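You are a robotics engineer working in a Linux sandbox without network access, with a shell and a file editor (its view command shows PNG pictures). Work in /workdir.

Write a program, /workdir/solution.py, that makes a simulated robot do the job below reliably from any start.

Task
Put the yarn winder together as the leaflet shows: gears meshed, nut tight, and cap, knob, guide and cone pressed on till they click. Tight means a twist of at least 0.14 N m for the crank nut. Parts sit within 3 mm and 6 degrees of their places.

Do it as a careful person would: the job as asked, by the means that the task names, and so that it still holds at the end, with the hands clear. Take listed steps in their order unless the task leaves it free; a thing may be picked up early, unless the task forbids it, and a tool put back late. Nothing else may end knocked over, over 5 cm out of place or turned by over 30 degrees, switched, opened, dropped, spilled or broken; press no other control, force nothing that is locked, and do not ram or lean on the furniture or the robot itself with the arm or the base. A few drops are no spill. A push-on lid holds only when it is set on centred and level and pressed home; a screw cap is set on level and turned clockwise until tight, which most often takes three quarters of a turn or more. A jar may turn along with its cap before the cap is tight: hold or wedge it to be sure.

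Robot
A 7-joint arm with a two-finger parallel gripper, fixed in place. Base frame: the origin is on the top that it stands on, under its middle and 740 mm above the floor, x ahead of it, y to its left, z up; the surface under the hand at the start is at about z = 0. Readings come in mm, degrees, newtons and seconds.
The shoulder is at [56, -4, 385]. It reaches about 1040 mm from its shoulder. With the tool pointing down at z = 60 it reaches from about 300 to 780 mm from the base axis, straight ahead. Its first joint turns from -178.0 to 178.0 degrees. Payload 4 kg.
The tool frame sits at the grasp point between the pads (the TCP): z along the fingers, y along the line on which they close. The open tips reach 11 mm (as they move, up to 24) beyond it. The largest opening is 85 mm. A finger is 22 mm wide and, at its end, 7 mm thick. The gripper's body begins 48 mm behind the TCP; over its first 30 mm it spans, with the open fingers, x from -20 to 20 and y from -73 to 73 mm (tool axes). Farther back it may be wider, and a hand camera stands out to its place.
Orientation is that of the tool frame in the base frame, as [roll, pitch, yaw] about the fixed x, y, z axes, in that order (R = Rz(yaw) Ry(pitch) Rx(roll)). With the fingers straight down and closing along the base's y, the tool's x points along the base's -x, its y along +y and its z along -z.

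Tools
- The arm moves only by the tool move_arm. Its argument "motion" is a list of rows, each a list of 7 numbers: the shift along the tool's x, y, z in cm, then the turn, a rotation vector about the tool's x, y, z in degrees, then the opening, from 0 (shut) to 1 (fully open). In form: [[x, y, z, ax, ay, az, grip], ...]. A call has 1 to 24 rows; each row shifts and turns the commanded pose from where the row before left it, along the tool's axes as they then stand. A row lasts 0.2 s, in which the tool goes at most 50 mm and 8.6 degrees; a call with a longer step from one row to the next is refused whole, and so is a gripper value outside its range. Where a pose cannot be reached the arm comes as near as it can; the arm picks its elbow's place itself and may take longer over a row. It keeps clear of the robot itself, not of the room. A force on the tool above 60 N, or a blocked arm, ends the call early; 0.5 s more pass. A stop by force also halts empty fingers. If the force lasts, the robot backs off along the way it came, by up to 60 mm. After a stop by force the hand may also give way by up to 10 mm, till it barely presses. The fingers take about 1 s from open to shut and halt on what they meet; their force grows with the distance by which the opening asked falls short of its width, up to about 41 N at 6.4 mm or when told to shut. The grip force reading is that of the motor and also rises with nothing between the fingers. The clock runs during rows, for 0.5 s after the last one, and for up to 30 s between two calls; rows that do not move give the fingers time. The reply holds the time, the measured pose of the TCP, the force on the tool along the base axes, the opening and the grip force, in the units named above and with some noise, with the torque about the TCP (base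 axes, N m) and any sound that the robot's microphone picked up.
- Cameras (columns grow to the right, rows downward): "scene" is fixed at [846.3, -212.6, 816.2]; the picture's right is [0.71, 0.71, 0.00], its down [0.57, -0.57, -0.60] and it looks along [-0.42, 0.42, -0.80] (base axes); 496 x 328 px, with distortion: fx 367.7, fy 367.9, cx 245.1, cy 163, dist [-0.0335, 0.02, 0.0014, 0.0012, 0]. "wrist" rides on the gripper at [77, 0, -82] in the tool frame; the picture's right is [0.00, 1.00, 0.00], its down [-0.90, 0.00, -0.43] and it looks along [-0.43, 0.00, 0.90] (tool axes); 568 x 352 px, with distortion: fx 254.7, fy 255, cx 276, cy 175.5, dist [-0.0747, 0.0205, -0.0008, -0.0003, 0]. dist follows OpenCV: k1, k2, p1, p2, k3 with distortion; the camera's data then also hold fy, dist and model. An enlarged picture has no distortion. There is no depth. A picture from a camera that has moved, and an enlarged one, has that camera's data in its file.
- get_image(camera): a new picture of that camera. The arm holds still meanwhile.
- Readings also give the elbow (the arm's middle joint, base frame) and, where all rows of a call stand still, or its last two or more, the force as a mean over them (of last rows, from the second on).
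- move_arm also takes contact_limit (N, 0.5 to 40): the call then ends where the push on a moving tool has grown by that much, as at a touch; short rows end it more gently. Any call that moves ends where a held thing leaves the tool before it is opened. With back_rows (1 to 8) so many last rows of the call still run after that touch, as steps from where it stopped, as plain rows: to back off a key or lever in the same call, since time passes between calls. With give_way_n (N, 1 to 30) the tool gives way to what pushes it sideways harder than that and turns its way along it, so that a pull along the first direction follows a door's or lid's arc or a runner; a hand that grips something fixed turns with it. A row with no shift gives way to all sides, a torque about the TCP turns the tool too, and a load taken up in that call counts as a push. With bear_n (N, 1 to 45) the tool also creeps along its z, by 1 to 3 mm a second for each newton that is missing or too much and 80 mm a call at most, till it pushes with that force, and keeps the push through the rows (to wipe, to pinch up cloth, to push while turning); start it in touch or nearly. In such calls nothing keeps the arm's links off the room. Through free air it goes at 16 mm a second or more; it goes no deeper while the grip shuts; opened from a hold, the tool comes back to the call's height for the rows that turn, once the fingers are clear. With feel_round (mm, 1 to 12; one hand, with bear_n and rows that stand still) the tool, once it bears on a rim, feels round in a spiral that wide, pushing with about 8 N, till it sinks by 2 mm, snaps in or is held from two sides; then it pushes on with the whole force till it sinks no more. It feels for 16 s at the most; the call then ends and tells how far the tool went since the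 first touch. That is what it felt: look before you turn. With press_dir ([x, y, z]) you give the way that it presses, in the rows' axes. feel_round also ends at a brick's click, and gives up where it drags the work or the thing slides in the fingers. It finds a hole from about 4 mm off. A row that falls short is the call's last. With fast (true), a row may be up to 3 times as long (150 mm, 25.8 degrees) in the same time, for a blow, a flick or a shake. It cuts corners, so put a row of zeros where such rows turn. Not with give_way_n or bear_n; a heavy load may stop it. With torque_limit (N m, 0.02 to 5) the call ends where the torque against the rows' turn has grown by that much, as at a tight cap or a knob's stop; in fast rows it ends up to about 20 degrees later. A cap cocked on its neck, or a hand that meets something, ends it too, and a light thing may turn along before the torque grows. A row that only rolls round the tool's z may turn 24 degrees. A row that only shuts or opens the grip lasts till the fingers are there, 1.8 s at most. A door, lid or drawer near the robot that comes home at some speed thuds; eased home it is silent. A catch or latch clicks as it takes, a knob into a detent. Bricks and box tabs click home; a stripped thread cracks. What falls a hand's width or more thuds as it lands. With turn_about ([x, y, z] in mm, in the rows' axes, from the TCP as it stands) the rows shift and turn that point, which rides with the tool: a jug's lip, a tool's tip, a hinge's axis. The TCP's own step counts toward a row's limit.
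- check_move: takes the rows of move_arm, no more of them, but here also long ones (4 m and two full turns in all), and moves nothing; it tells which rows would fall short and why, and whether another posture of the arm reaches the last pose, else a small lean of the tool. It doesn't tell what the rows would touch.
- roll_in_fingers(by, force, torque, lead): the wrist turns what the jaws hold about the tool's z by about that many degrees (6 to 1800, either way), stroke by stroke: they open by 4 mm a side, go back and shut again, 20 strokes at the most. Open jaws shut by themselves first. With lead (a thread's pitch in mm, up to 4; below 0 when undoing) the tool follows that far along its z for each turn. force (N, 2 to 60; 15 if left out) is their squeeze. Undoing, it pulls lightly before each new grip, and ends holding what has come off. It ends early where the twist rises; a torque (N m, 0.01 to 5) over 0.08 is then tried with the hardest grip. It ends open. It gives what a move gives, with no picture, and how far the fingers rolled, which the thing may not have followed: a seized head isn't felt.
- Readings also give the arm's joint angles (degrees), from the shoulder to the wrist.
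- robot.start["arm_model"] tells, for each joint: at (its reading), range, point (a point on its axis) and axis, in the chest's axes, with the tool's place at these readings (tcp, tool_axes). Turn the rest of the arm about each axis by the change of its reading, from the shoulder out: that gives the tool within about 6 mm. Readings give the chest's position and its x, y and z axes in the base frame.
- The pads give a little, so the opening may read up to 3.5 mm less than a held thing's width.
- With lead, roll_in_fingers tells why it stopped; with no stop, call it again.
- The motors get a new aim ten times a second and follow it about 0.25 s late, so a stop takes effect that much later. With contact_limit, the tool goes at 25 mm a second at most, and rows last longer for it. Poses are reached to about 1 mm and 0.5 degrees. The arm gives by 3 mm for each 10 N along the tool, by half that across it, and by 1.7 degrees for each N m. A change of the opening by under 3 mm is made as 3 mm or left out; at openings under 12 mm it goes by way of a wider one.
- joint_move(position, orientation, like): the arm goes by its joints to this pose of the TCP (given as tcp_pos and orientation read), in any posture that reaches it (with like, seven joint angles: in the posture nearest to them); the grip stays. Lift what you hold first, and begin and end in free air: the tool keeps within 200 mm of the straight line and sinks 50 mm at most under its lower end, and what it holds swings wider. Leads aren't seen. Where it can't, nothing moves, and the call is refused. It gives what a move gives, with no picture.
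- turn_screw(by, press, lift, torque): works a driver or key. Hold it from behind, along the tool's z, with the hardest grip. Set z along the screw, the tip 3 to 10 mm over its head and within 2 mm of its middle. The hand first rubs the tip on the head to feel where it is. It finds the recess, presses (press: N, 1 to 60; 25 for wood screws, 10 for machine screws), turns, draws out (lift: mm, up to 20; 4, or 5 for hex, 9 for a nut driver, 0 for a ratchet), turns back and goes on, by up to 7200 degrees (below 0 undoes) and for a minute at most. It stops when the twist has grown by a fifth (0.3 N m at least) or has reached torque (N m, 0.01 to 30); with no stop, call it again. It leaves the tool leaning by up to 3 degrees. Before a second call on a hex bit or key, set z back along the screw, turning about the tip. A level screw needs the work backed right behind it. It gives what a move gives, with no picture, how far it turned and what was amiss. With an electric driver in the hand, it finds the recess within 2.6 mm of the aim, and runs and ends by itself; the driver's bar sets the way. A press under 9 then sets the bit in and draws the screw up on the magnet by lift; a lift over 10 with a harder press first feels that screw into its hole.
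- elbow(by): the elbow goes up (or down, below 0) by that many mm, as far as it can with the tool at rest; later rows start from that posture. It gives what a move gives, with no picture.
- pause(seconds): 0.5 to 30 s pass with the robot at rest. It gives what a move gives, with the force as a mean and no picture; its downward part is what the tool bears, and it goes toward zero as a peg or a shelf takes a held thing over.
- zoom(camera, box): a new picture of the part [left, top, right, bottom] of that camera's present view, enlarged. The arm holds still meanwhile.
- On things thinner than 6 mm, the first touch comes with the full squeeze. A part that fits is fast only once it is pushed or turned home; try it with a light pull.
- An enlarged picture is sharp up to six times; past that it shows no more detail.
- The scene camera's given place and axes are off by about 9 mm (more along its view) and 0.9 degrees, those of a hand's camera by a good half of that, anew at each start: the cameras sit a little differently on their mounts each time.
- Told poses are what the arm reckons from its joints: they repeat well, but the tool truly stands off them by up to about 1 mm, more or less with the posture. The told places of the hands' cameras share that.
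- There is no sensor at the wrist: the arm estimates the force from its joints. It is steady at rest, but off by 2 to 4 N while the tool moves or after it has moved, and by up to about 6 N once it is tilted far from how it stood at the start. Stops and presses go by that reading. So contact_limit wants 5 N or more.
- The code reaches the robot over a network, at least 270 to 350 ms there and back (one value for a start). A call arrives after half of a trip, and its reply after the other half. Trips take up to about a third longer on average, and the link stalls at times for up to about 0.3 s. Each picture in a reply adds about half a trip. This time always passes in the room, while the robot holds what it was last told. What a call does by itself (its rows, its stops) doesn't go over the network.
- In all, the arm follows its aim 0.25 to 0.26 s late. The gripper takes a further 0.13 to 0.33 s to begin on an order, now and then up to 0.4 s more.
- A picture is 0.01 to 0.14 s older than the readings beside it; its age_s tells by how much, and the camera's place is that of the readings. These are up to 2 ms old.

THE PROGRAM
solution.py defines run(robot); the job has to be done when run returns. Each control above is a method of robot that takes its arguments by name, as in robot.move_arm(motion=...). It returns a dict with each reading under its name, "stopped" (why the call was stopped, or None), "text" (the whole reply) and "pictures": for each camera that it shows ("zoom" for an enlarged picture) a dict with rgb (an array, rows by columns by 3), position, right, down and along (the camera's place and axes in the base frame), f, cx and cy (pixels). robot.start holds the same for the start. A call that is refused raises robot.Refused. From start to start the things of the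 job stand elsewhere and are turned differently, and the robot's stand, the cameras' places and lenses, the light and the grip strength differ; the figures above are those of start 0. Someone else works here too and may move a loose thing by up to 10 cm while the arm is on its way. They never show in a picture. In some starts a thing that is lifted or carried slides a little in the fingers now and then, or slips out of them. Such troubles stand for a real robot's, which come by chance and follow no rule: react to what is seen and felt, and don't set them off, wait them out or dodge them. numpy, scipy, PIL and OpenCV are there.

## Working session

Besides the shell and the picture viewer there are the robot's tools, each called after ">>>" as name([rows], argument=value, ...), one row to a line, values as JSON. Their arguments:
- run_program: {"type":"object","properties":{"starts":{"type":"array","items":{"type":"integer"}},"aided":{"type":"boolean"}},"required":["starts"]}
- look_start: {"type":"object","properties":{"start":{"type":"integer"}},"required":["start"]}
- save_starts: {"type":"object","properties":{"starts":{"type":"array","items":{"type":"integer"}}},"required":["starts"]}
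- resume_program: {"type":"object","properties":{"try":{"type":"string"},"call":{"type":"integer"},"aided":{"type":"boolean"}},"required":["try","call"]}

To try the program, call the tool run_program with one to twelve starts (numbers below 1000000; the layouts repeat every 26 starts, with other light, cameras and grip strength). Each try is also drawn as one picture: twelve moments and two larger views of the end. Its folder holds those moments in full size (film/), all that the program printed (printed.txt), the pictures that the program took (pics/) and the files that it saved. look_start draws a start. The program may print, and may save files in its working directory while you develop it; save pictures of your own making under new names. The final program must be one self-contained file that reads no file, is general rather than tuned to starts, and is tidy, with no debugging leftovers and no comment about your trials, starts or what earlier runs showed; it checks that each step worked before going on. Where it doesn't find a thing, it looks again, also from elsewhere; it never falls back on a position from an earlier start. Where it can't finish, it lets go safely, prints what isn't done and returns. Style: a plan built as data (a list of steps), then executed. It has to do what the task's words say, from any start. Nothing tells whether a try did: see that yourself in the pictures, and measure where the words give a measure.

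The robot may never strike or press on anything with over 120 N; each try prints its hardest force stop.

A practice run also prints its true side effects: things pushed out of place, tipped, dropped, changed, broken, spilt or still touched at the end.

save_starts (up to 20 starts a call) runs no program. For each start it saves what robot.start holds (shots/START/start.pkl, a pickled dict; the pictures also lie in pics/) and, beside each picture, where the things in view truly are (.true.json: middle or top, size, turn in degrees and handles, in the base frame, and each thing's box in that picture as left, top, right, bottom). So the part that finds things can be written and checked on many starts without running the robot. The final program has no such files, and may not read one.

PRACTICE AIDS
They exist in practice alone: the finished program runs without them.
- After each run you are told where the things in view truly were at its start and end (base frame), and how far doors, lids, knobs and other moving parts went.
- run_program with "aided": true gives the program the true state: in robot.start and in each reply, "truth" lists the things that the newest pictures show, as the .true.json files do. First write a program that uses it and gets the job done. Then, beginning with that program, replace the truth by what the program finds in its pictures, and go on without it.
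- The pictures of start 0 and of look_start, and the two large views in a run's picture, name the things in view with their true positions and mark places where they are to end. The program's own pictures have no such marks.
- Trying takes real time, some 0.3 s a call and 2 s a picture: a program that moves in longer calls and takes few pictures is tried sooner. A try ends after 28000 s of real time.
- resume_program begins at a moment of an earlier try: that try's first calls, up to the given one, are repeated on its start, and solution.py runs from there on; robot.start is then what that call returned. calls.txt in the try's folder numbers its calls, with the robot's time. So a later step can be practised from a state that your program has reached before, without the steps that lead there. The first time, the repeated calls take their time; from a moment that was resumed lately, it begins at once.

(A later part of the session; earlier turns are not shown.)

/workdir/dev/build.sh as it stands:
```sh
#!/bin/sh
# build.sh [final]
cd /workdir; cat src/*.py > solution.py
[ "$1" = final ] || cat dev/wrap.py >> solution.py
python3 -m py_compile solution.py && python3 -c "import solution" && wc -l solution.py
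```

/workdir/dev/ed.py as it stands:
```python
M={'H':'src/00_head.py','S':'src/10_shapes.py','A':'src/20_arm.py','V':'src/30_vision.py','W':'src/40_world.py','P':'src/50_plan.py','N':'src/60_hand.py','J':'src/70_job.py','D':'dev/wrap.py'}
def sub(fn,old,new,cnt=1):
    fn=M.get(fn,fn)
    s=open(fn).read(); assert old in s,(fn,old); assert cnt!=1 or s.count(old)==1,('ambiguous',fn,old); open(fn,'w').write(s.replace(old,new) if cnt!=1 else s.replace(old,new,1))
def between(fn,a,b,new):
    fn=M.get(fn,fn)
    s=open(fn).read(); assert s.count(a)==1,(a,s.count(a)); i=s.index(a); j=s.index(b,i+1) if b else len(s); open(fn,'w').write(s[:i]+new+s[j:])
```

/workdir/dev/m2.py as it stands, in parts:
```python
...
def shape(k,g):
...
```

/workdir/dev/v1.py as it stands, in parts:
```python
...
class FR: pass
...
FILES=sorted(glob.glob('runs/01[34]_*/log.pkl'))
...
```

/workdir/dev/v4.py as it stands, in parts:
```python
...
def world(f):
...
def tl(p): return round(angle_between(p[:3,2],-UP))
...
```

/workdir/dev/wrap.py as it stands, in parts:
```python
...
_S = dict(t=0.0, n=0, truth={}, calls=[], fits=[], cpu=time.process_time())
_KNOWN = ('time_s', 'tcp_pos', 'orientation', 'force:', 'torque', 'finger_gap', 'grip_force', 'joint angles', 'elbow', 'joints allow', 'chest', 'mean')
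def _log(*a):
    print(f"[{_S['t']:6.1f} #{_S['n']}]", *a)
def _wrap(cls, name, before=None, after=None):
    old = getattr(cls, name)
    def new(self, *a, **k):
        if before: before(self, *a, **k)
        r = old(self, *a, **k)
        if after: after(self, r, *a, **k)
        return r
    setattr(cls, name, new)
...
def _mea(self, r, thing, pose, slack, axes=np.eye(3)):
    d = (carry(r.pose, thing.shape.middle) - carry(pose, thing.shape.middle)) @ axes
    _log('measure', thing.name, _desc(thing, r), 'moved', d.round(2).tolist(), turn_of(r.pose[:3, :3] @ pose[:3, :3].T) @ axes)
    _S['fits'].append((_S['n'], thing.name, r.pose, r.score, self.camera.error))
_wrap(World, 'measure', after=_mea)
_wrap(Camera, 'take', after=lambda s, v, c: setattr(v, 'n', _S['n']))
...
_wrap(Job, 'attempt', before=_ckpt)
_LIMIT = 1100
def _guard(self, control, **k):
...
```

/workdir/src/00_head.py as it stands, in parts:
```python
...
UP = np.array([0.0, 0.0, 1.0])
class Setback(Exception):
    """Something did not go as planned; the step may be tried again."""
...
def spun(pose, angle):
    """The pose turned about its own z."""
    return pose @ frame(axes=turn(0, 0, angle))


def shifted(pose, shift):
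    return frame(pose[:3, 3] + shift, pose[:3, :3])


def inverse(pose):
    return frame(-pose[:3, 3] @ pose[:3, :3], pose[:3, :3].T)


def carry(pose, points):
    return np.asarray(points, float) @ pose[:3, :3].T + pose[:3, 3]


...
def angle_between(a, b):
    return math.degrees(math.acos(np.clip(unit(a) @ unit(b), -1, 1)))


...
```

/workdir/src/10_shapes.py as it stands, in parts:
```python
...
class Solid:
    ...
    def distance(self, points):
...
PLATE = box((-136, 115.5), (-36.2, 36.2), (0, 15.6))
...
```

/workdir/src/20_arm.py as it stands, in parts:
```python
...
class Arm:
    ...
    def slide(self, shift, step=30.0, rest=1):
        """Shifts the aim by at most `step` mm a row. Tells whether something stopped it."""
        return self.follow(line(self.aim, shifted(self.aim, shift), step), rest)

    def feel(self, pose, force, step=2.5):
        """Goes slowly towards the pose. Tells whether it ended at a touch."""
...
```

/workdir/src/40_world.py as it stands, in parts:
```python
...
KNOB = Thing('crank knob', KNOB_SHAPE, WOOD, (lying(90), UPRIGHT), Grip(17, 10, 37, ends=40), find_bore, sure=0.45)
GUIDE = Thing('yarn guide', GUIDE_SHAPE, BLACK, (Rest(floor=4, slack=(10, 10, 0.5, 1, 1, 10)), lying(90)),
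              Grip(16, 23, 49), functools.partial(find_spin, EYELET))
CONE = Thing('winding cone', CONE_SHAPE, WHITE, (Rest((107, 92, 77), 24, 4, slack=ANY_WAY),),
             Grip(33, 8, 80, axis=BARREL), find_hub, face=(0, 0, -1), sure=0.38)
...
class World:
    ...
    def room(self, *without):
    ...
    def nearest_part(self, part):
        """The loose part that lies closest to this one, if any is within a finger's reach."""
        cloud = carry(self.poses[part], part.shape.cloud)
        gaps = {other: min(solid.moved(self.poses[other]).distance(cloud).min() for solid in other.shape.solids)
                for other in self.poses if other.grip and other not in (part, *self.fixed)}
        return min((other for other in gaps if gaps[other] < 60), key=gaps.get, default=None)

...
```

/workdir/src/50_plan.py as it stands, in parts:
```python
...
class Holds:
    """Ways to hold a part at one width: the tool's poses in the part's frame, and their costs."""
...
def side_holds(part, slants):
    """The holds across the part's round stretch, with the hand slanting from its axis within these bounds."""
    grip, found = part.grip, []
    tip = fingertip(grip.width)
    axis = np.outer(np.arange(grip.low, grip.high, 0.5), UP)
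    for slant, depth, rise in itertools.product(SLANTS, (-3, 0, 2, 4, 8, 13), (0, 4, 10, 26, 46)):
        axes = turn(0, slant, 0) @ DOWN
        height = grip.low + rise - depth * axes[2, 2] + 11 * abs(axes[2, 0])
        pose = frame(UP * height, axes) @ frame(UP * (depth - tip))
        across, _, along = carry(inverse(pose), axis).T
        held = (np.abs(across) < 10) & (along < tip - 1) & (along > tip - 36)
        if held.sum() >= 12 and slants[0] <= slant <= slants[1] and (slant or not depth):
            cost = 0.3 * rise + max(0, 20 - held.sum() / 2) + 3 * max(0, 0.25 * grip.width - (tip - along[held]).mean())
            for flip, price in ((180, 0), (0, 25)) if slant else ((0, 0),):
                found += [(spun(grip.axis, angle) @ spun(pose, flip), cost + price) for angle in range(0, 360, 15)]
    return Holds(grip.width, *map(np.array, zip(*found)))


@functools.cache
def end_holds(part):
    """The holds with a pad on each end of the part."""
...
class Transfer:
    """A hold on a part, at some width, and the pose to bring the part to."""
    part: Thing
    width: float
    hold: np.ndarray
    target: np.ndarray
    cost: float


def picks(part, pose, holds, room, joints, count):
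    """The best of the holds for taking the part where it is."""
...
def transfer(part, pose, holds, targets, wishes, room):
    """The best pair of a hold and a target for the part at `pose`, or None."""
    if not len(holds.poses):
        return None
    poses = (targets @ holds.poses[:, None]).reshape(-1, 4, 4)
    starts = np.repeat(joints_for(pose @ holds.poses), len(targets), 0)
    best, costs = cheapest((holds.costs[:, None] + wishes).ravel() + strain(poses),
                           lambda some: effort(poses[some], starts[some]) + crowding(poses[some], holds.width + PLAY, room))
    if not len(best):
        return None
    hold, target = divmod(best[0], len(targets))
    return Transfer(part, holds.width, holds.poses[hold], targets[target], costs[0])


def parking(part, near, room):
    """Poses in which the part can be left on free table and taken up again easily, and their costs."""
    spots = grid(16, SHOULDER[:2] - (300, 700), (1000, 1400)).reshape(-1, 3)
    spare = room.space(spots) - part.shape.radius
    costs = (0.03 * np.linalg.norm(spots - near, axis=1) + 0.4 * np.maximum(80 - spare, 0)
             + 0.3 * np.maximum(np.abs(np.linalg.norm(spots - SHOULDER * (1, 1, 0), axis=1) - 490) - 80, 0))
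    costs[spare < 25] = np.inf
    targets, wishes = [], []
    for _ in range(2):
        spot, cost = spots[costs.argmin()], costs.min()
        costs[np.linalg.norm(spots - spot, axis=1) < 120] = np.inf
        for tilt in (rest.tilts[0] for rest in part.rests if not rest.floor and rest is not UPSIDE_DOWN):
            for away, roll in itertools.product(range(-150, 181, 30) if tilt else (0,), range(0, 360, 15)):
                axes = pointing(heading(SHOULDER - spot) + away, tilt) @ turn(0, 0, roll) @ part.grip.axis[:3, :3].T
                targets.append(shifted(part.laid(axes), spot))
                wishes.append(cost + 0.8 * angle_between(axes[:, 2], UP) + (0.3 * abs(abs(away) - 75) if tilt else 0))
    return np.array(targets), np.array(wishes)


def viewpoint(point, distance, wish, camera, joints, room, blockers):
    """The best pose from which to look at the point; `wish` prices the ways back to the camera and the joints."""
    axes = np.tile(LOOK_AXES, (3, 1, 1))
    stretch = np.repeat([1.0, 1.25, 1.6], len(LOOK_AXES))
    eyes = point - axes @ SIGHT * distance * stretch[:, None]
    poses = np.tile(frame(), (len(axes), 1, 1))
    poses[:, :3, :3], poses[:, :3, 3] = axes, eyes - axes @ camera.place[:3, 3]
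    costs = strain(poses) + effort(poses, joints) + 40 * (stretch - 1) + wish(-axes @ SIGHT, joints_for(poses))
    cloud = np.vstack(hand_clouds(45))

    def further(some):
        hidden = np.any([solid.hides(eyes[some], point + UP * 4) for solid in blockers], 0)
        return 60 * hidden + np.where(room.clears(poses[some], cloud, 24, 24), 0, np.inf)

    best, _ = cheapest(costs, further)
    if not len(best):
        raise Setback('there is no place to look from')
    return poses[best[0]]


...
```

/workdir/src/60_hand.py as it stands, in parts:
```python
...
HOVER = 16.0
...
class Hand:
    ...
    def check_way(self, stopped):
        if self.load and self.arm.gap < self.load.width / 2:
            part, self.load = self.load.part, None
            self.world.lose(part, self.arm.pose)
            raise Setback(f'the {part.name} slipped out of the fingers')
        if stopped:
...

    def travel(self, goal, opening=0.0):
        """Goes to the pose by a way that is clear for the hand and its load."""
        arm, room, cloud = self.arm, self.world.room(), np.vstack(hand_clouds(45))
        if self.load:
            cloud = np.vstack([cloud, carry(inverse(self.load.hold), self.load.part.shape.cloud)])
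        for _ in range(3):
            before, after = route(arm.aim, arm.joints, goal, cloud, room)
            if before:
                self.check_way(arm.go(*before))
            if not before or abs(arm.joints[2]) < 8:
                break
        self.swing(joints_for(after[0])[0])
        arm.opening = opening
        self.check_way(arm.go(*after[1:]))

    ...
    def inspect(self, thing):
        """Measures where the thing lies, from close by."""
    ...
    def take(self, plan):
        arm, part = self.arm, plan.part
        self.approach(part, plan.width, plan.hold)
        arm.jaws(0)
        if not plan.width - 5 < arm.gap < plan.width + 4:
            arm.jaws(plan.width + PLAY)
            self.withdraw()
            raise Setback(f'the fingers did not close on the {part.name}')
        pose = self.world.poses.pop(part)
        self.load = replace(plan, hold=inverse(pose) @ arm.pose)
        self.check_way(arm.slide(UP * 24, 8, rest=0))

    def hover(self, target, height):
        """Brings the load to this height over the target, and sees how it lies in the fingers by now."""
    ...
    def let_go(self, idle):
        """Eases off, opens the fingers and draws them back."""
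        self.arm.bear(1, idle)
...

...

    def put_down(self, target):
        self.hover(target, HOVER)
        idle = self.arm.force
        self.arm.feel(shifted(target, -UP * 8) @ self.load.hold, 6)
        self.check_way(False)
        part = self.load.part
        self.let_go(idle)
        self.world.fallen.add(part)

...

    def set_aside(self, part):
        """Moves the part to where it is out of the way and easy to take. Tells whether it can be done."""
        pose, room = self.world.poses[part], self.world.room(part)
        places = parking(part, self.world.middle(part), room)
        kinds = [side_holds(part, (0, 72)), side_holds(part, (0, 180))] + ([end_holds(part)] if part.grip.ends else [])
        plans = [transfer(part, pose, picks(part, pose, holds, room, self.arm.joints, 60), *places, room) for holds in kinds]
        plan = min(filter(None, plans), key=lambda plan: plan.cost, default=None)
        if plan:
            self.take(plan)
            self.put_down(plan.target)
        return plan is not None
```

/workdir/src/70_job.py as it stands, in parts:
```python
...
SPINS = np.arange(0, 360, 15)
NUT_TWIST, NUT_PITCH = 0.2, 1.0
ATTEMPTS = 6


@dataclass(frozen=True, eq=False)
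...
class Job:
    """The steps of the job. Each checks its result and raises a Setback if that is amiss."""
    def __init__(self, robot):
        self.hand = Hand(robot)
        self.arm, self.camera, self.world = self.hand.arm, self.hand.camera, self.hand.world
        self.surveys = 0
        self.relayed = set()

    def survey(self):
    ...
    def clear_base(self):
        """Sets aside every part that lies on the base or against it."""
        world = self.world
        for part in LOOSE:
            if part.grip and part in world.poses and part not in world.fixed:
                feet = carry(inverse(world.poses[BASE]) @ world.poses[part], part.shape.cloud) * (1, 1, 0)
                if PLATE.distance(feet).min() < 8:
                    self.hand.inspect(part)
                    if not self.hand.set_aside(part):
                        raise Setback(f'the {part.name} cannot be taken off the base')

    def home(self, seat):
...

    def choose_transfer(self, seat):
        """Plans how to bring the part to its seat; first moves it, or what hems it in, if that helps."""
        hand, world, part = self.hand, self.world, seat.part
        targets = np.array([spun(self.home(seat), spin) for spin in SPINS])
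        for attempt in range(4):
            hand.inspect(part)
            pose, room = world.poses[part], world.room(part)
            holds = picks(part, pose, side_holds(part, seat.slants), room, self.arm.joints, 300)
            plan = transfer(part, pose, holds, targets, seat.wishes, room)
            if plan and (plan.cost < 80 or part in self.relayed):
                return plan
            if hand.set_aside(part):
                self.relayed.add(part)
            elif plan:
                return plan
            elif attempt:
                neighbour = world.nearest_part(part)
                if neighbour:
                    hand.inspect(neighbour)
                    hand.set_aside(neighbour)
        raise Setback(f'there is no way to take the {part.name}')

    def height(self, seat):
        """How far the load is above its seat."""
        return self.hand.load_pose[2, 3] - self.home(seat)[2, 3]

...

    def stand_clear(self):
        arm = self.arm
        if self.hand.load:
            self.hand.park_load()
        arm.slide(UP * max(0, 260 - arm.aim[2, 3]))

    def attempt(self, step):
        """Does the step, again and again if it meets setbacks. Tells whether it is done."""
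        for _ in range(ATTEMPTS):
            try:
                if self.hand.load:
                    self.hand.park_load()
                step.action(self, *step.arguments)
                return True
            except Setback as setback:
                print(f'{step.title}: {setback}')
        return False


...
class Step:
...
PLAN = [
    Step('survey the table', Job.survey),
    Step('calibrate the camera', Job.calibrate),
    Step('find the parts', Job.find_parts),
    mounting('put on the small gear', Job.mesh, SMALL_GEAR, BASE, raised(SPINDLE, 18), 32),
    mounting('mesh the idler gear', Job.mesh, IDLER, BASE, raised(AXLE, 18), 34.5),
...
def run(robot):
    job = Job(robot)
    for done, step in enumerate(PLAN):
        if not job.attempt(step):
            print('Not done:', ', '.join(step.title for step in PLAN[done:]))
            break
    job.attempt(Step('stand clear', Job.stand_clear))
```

```bash
cd /workdir && cat > dev/v5.py <<'EOF'
# offline planner check with the real Job logic and stubbed motions
import sys; sys.path.insert(0,'dev')
from v4 import *
import v1
exec(open('src/60_hand.py').read()+open('src/70_job.py').read(),v1.__dict__); from v1 import *
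def one(f):
    D,cam,W=world(f); r=FR(); r.start=D['start']; J=Job(r); J.world=J.hand.world=W; out=[]; t0=time.time(); H=J.hand
    J.arm.joints=np.array([30,30,0,90,0,60,0.]); H.inspect=lambda t:None
    def take(p):
        out.append(f"{p.part.name.split()[-1][:4]}:R{p.cost:.0f}({tl(W.poses[p.part]@p.hold)},{tl(p.target@p.hold)}{'E' if p.width==40 else ''}{'^' if p.part is KNOB and p.target[2,2]>.9 else ''})"); W.poses[p.part]=p.target
    H.take=take; H.put_down=lambda t:None
    for st in PLAN:
        if st.action is not Job.mount: continue
        seat=st.arguments[0]; th=seat.part
        if th in W.poses:
            try:
                J.clear_base(); T=J.choose_transfer(seat)
                if th in (KNOB,GUIDE,CONE) or T.cost>45: out.append(f"{th.name.split()[-1][:4]}:{T.cost:.0f}({tl(W.poses[th]@T.hold)},{tl(T.target@T.hold)})")
                W.poses[th]=T.target
            except Setback as e: out.append(f'FAIL[{e}]'); W.poses[th]=J.home(seat)
        else: W.poses[th]=J.home(seat)
        W.fixed.add(th)
    return f"{f[14:16]} {' '.join(out)} {time.time()-t0:.0f}s"
if __name__=='__main__':
    from multiprocessing import Pool
    fs=[f for f in FILES if len(sys.argv)<2 or f[14:16] in sys.argv[1:]]
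    with Pool(2) as p:
        for s in p.imap(one,fs): print(s,flush=True)
EOF
OMP_NUM_THREADS=1 timeout 570 python3 dev/v5.py
```

```text
52 gear:R40(18,18) FAIL[there is no way to take the idler gear] knob:46(18,72) guid:59(54,54) cone:R131(19,17) cone:125(68,75) 12s
53 cap:70(18,18) knob:R85(10,5E) knob:R79(5,5E) knob:R79(5,5E) knob:R79(5,5E) FAIL[there is no way to take the crank knob] guid:55(54,54) cone:48(18,71) 8s
54 cone:R116(1,1) knob:70(36,54) guid:40(54,54) cone:R103(17,17) cone:R103(17,17) cone:R103(17,17) cone:R103(17,17) FAIL[there is no way to take the winding cone] 13s
55 knob:R97(30,0E) knob:101(36,54) guid:37(54,54) cone:62(51,60) 5s
56 nut:R40(0,0) knob:R89(0,0E) knob:R38(36,54^) knob:13(0,0) guid:71(53,54) cone:51(25,71) 6s
57 gear:R77(36,36) cap:55(18,18) knob:R92(0,0E) knob:36(45,45) guid:69(54,54) cone:32(35,51) 4s
58 knob:59(18,72) guid:57(53,54) cone:71(50,71) 3s
59 gear:R31(18,18) knob:R96(0,0) knob:R79(10,10E) knob:R79(10,10E) knob:R79(10,10E) FAIL[there is no way to take the crank knob] guid:R159(45,45) guid:61(23,72) cone:R119(11,1) cone:63(23,79) 12s
60 cone:R110(25,35) FAIL[there is no way to take the small gear] knob:R87(10,5E) knob:35(36,54) guid:58(55,54) cone:40(44,59) 6s
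61 cone:R104(21,17) knob:R92(10,5E) knob:55(27,63) guid:59(54,54) cone:34(35,57) 4s
62 knob:R84(10,5E) knob:R79(5,5E) knob:R79(5,5E) knob:R79(5,5E) FAIL[there is no way to take the crank knob] guid:59(54,54) cone:43(17,71) 5s
63 knob:57(18,72) guid:59(54,54) cone:39(35,51) 3s
65 cone:R112(27,35) gear:R54(18,18) knob:57(36,54) guid:45(54,54) cone:46(44,65) 5s
66 cone:R126(2,1) gear:R62(18,18) knob:42(18,72) guid:50(54,54) cone:R116(1,1) cone:R116(1,1) cone:R116(1,1) cone:R116(1,1) FAIL[there is no way to take the winding cone] 11s
67 cone:R111(10,1) knob:53(27,63) guid:49(54,54) cone:35(44,54) 4s
68 gear:R52(18,18) knob:41(27,63) guid:71(54,54) cone:R111(12,1) cone:63(23,79) 4s
69 knob:R68(27,63^) gear:R56(18,18) knob:14(0,0) guid:63(55,54) cone:32(35,51) 5s
70 cone:R117(10,1) knob:R79(0,0E) knob:86(27,63) guid:55(54,54) cone:54(35,68) 4s
71 gear:R57(36,36) knob:R85(0,0) knob:80(27,63) guid:77(54,54) cone:48(35,68) 3s
73 cone:R123(27,35) knob:R72(27,63^) knob:17(0,0) guid:71(54,54) cone:46(53,57) 4s
74 cone:R115(10,1) knob:50(18,72) guid:47(54,54) cone:40(44,60) 4s
75 knob:R94(0,0) knob:R80(0,0E) knob:R80(0,0E) knob:R80(0,0E) FAIL[there is no way to take the crank knob] guid:74(55,54) cone:45(18,69) 5s
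76 cone:R141(12,17) gear:R55(36,36) gear:R79(36,36) knob:45(36,54) guid:57(54,54) cone:78(56,68) 4s
77 gear:R51(18,18) knob:R102(30,0E) knob:38(18,72) cone:R112(14,1) guid:75(63,63) cone:35(44,54) 7s
```

```bash
cd /workdir && sed -i 's/        out.append(f"{p.part.name.split()\[-1\]\[:4\]}:R{p.cost:.0f}/        if os.environ.get("VV"): out.append(str(p.target[:3,3].round())+str(p.target[:3,2].round(1)))\n&/' dev/v5.py && VV=1 OMP_NUM_THREADS=1 timeout 570 python3 dev/v5.py 53 54 59 62 66 75; cat > /tmp/h.py <<'EOF'
import sys; sys.path.insert(0,'dev')
from v4 import *
ims=[]
for f in FILES:
    if f[14:16] in sys.argv[1:]:
        D,cam,W=world(f); h=W.room().heights
        ims.append(cv2.applyColorMap(np.uint8(np.clip(np.where(h<0,0,np.sqrt(np.maximum(h,0))*11+30),0,255)),cv2.COLORMAP_TURBO)[100:740,300:940][::-1,::-1].copy())
mont(ims,3,'out/a.png')
EOF
python3 /tmp/h.py 52 53 54 59 60 62
```

```text
53 cap:70(18,18) [615. -56.   8.][0.1 1.  0. ] knob:R85(10,5E) [615. -56.   8.][0.1 1.  0. ] knob:R79(5,5E) [615. -56.   8.][0.1 1.  0. ] knob:R79(5,5E) [615. -56.   8.][0.1 1.  0. ] knob:R79(5,5E) FAIL[there is no way to take the crank knob] guid:55(54,54) cone:48(18,71) 12s
54 [593. 124.  50.][ 0.5 -0.8 -0.4] cone:R116(1,1) knob:70(36,54) guid:40(54,54) [593. 124.  50.][ 0.5 -0.8 -0.4] cone:R103(17,17) [593. 124.  50.][ 0.5 -0.8 -0.4] cone:R103(17,17) [593. 124.  50.][ 0.5 -0.8 -0.4] cone:R103(17,17) [593. 124.  50.][ 0.5 -0.8 -0.4] cone:R103(17,17) FAIL[there is no way to take the winding cone] 15s
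59 [488. 348.   0.][0. 0. 1.] gear:R31(18,18) [426. 211.   8.][-0.9  0.5  0. ] knob:R96(0,0) [426. 211.   8.][-0.9  0.5  0. ] knob:R79(10,10E) [426. 211.   8.][-0.9  0.5  0. ] knob:R79(10,10E) [426. 211.   8.][-0.9  0.5  0. ] knob:R79(10,10E) FAIL[there is no way to take the crank knob] [ 331. -485.   13.][-0.  1.  0.] guid:R159(45,45) guid:61(23,72) [ 292. -462.   46.][ 0.6  0.8 -0.2] cone:R119(11,1) cone:63(23,79) 18s
62 [614.  80.   8.][ 0.1 -1.   0. ] knob:R84(10,5E) [614.  80.   8.][ 0.1 -1.   0. ] knob:R79(5,5E) [614.  80.   8.][ 0.1 -1.   0. ] knob:R79(5,5E) [614.  80.   8.][ 0.1 -1.   0. ] knob:R79(5,5E) FAIL[there is no way to take the crank knob] guid:59(54,54) cone:43(17,71) 7s
66 [577.  77.  54.][-0.2 -0.8 -0.5] cone:R126(2,1) [424. 124.   0.][0. 0. 1.] gear:R62(18,18) knob:42(18,72) guid:50(54,54) [577.  77.  54.][-0.2 -0.8 -0.5] cone:R116(1,1) [577.  77.  54.][-0.2 -0.8 -0.5] cone:R116(1,1) [577.  77.  54.][-0.2 -0.8 -0.5] cone:R116(1,1) [577.  77.  54.][-0.2 -0.8 -0.5] cone:R116(1,1) FAIL[there is no way to take the winding cone] 14s
75 [ 404. -228.    8.][-0.6 -0.8  0. ] knob:R94(0,0) [ 404. -228.    8.][-0.6 -0.8  0. ] knob:R80(0,0E) [ 404. -228.    8.][-0.6 -0.8  0. ] knob:R80(0,0E) [ 404. -228.    8.][-0.6 -0.8  0. ] knob:R80(0,0E) FAIL[there is no way to take the crank knob] guid:74(55,54) cone:45(18,69) 7s
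```

View /workdir/out/a.png

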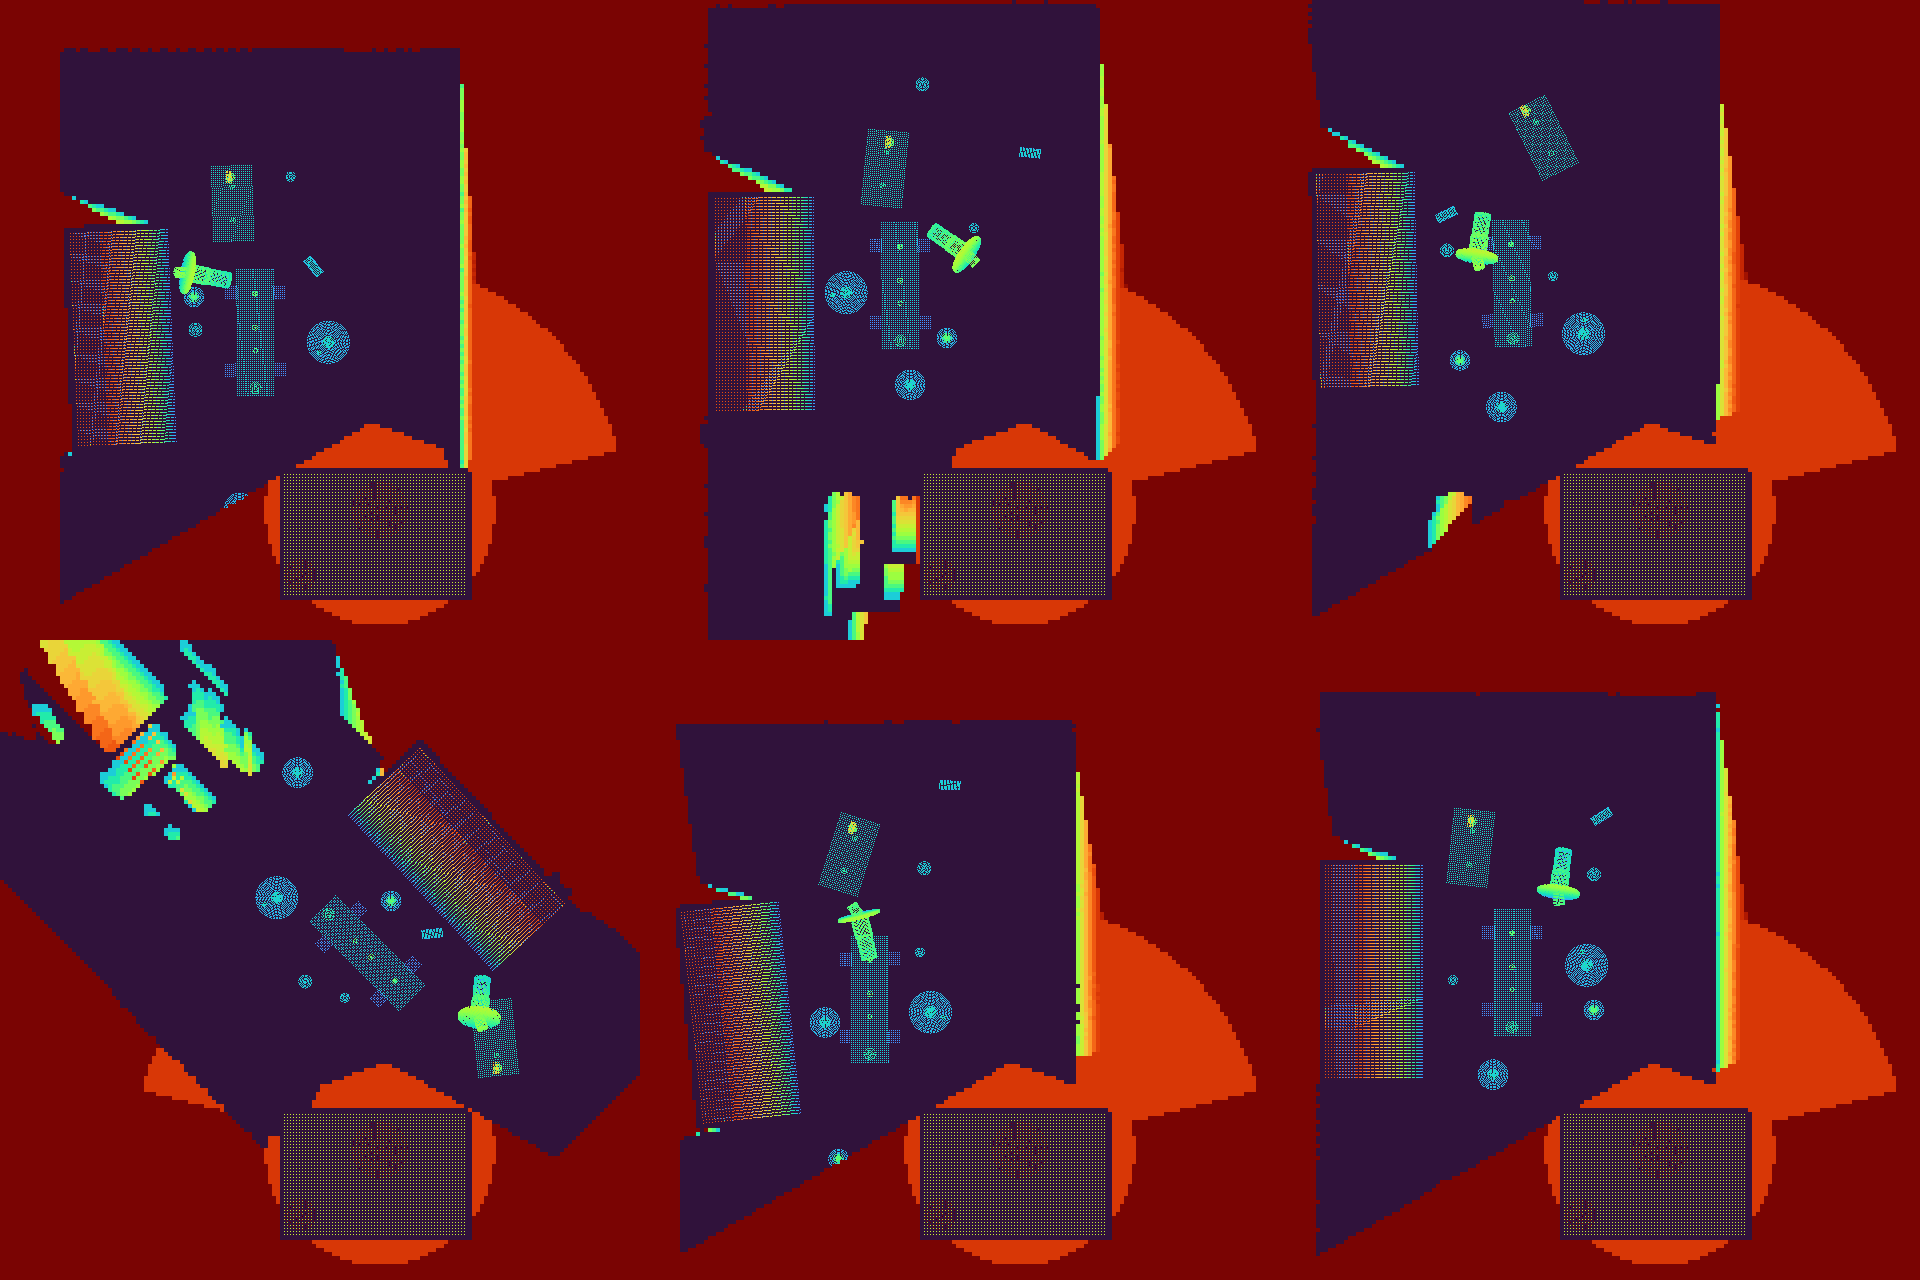

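```bash
cd /workdir && cat > /tmp/e.py <<'EOF'
exec(open('dev/ed.py').read())
sub('P','''    for _ in range(2):
        spot, cost''','''    for _ in range(3):
        spot, cost''')
sub('P','''def viewpoint(''','''def layings(part, pose, room, joints):
    """Transfers that lay the part elsewhere on the table: the best first, and each unlike those before."""
    targets, wishes = parking(part, carry(pose, part.shape.middle), room)
    kinds = [side_holds(part, (0, 72)), side_holds(part, (73, 180))] + ([end_holds(part)] if part.grip.ends else [])
    choices = [picks(part, pose, holds, room, joints, 60) for holds in kinds]
    last = pose
    while True:
        wishes[(np.linalg.norm((targets - last)[:, :3, 3], axis=1) < 50) & (targets[:, :3, 2] @ last[:3, 2] > 0.8)] = np.inf
        plans = [plan for holds in choices if (plan := transfer(part, pose, holds, targets, wishes, room))]
        if not plans:
            return
        plan = min(plans, key=lambda plan: plan.cost)
        last = plan.target
        yield plan


def viewpoint(''')
sub('P','''    return Holds(grip.width, *map(np.array, zip(*found)))


@functools.cache
def end_holds''','''    return Holds(grip.width, np.reshape([pose for pose, _ in found], (-1, 4, 4)), np.array([cost for _, cost in found]))


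@functools.cache
def end_holds''')
between('N','    def set_aside(self, part):',None,'''    def lay(self, plan):
        self.take(plan)
        self.put_down(plan.target)

    def set_aside(self, part):
        """Moves the part to where it is out of the way. Tells whether that can be done."""
        self.inspect(part)
        plan = next(layings(part, self.world.poses[part], self.world.room(part), self.arm.joints), None)
        if plan:
            self.lay(plan)
        return plan is not None
''')
sub('J','''                if PLATE.distance(feet).min() < 8:
                    self.hand.inspect(part)
                    if not self.hand.set_aside(part):
                        raise Setback(f'the {part.name} cannot be taken off the base')
''','''                if PLATE.distance(feet).min() < 8 and not self.hand.set_aside(part):
                    raise Setback(f'the {part.name} cannot be taken off the base')
''')
between('J','    def choose_transfer(self, seat):','    def height(self, seat):','''    def seating(self, seat, pose, room):
        """The best transfer of the part from the pose to its seat, or None."""
        targets = np.array([spun(self.home(seat), spin) for spin in SPINS])
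        holds = picks(seat.part, pose, side_holds(seat.part, seat.slants), room, self.arm.joints, 300)
        return transfer(seat.part, pose, holds, targets, seat.wishes, room)

    def detour(self, seat, pose, room):
        """The transfer that lays the part where it is easiest to take on to its seat, and what that would then cost."""
        best, least = None, math.inf
        for plan in itertools.islice(layings(seat.part, pose, room, self.arm.joints), 12):
            onward = self.seating(seat, plan.target, room)
            if best is None or onward and onward.cost < least:
                best, least = plan, onward.cost if onward else math.inf
            if least < EASY:
                break
        return best, least

    def choose_transfer(self, seat):
        """Plans how to bring the part to its seat; first moves it, or what hems it in, if that helps."""
        hand, world, part = self.hand, self.world, seat.part
        for attempt in range(4):
            hand.inspect(part)
            pose, room = world.poses[part], world.room(part)
            plan = self.seating(seat, pose, room)
            if plan and (attempt or plan.cost < EASY):
                return plan
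            detour, onward = self.detour(seat, pose, room)
            if plan and plan.cost < onward + 25:
                return plan
            if detour:
                hand.lay(detour)
            elif attempt and world.nearest_part(part):
                hand.set_aside(world.nearest_part(part))
        raise Setback(f'there is no way to take the {part.name}')

''')
sub('J','        self.relayed = set()\n','')
sub('J','ATTEMPTS = 6\n','ATTEMPTS = 6\nEASY = 80\n')
EOF
python3 /tmp/e.py; OMP_NUM_THREADS=1 timeout 570 python3 dev/v5.py
```

```text
52 gear:R40(18,18) FAIL[there is no way to take the idler gear] knob:46(18,72) guid:59(54,54) cone:R137(19,17) cone:70(46,79) 13s
53 cap:70(18,18) knob:R99(10,5E) knob:76(45,45) guid:55(54,54) cone:48(18,71) 6s
54 cone:R116(1,1) knob:70(36,54) guid:40(54,54) cone:R110(17,17) cone:45(44,70) 8s
55 knob:R102(30,0E) knob:89(36,54) guid:37(54,54) cone:62(51,60) 6s
56 nut:R40(0,0) knob:R89(0,0E) knob:R38(36,54^) knob:13(0,0) guid:71(53,54) cone:51(25,71) 14s
57 gear:R77(36,36) cap:55(18,18) knob:R92(0,0E) knob:36(45,45) guid:69(54,54) cone:32(35,51) 5s
58 knob:59(18,72) guid:57(53,54) cone:71(50,71) 3s
59 gear:R31(18,18) knob:R95(0,0) knob:R36(36,54^) knob:17(0,0) guid:R159(45,45) guid:61(23,72) cone:R119(11,1) cone:63(23,79) 20s
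60 cone:R110(25,35) FAIL[there is no way to take the small gear] knob:R87(10,5E) knob:35(36,54) guid:58(55,54) cone:40(44,59) 10s
61 cone:R104(21,17) knob:R92(10,5E) knob:55(27,63) guid:59(54,54) cone:34(35,57) 5s
62 knob:R94(10,5E) knob:58(45,45) guid:59(54,54) cone:43(17,71) 5s
63 knob:57(18,72) guid:59(54,54) cone:39(35,51) 4s
65 cone:R112(27,35) gear:R54(18,18) knob:57(36,54) guid:45(54,54) cone:46(44,65) 7s
66 cone:R126(2,1) gear:R62(18,18) knob:42(18,72) guid:50(54,54) cone:R122(23,17) cone:50(53,67) 8s
67 cone:R111(10,1) knob:53(27,63) guid:49(54,54) cone:35(44,54) 4s
68 gear:R52(18,18) knob:41(27,63) guid:71(54,54) cone:R111(12,1) cone:63(23,79) 6s
69 knob:R68(27,63^) gear:R56(18,18) knob:14(0,0) guid:63(55,54) cone:32(35,51) 7s
70 cone:R117(10,1) knob:R84(10,10E) knob:45(36,54) guid:55(54,54) cone:54(35,68) 9s
71 gear:R57(36,36) knob:R85(0,0) knob:80(27,63) guid:77(54,54) cone:48(35,68) 4s
73 cone:R123(27,35) knob:R70(36,54^) knob:17(0,0) guid:71(54,54) cone:46(53,57) 7s
74 cone:R115(10,1) knob:50(18,72) guid:47(54,54) cone:40(44,60) 6s
75 knob:R94(0,0) knob:71(27,63) guid:74(55,54) cone:45(18,69) 4s
76 cone:R141(12,17) gear:R55(36,36) gear:R79(36,36) knob:45(36,54) guid:57(54,54) cone:78(56,68) 5s
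77 gear:R51(18,18) knob:R102(30,0E) knob:38(18,72) cone:R112(14,1) guid:75(63,63) cone:35(44,54) 7s
```

```bash
cd /workdir && cat > /tmp/e.py <<'EOF'
exec(open('dev/ed.py').read())
sub('P','''    """A hold on a part, at some width, and the pose to bring the part to."""
    part: Thing
    width: float
    hold: np.ndarray
    target: np.ndarray''','''    """A hold on a part, at some width, and the poses to take the part from and to."""
    part: Thing
    width: float
    hold: np.ndarray
    source: np.ndarray
    target: np.ndarray''')
sub('P','holds.poses[hold], targets[target], costs[0])','holds.poses[hold], pose, targets[target], costs[0])')
between('N','    def put_down(self, target):','    def lay(self, plan):','''    def lower_load(self):
        """Lowers the load until it touches, and leaves it there."""
        part, idle = self.load.part, self.arm.force
        drop = carry(self.load_pose, part.shape.cloud)[:, 2].min() + 8
        self.arm.feel(shifted(self.arm.aim, -UP * drop), 6)
        self.check_way(False)
        self.let_go(idle)
        self.world.fallen.add(part)

    def put_down(self, target):
        self.hover(target, HOVER + target[2, 3] * (target is self.load.source))
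        self.lower_load()

    def park_load(self):
        """Leaves the load on free table, or else where it came from."""
        load, room = self.load, self.world.room()
        plan = transfer(load.part, self.load_pose, Holds(load.width, load.hold[None], np.zeros(1)),
                        *parking(load.part, self.arm.pose[:3, 3], room), room)
        self.put_down(plan.target if plan else load.source)

''')
sub('N','''        self.hover(target, HOVER + target[2, 3] * (target is self.load.source))
''','''        self.hover(target, HOVER + 6)
''')
sub('N','hold=inverse(pose) @ arm.pose)','hold=inverse(pose) @ arm.pose, source=pose)')
between('J','    def stand_clear(self):','    def attempt(self, step):','''    def stand_clear(self):
        """Leaves what may still be in the fingers, and raises the hand."""
        for leave in (self.hand.park_load, self.hand.lower_load):
            with contextlib.suppress(Setback):
                if self.hand.load:
                    leave()
        with contextlib.suppress(Setback):
            self.arm.slide(UP * max(0, 260 - self.arm.aim[2, 3]))

''')
sub('J',"    job.attempt(Step('stand clear', Job.stand_clear))","    job.stand_clear()")
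sub('D','''    _S['fits'].append((_S['n'], thing.name, r.pose, r.score, self.camera.error))
_wrap(World, 'measure\'''','''    _S['fits'].append((_S['n'], thing.name, r.pose, r.score, self.camera.error))
    t = [t for t in _S['calls'][-1][2].get('truth', None) or [] if t['name'] == thing.name]
    if len(slack) > 1 and t:
        _log('INHAND', thing.name, 'true-pred', (t[0]['centre'] - carry(pose, thing.shape.middle)) @ axes, 'tilt', t[0]['tilt'], 'pred', round(angle_between(pose[:3, 2], UP)), 'grip', _S['last']['grip_force'])
_wrap(World, 'measure\'''')
sub('D',"_LIMIT = 1100","_LIMIT = 1400")
EOF
python3 /tmp/e.py; dev/build.sh
```

```text
1921 solution.py
```

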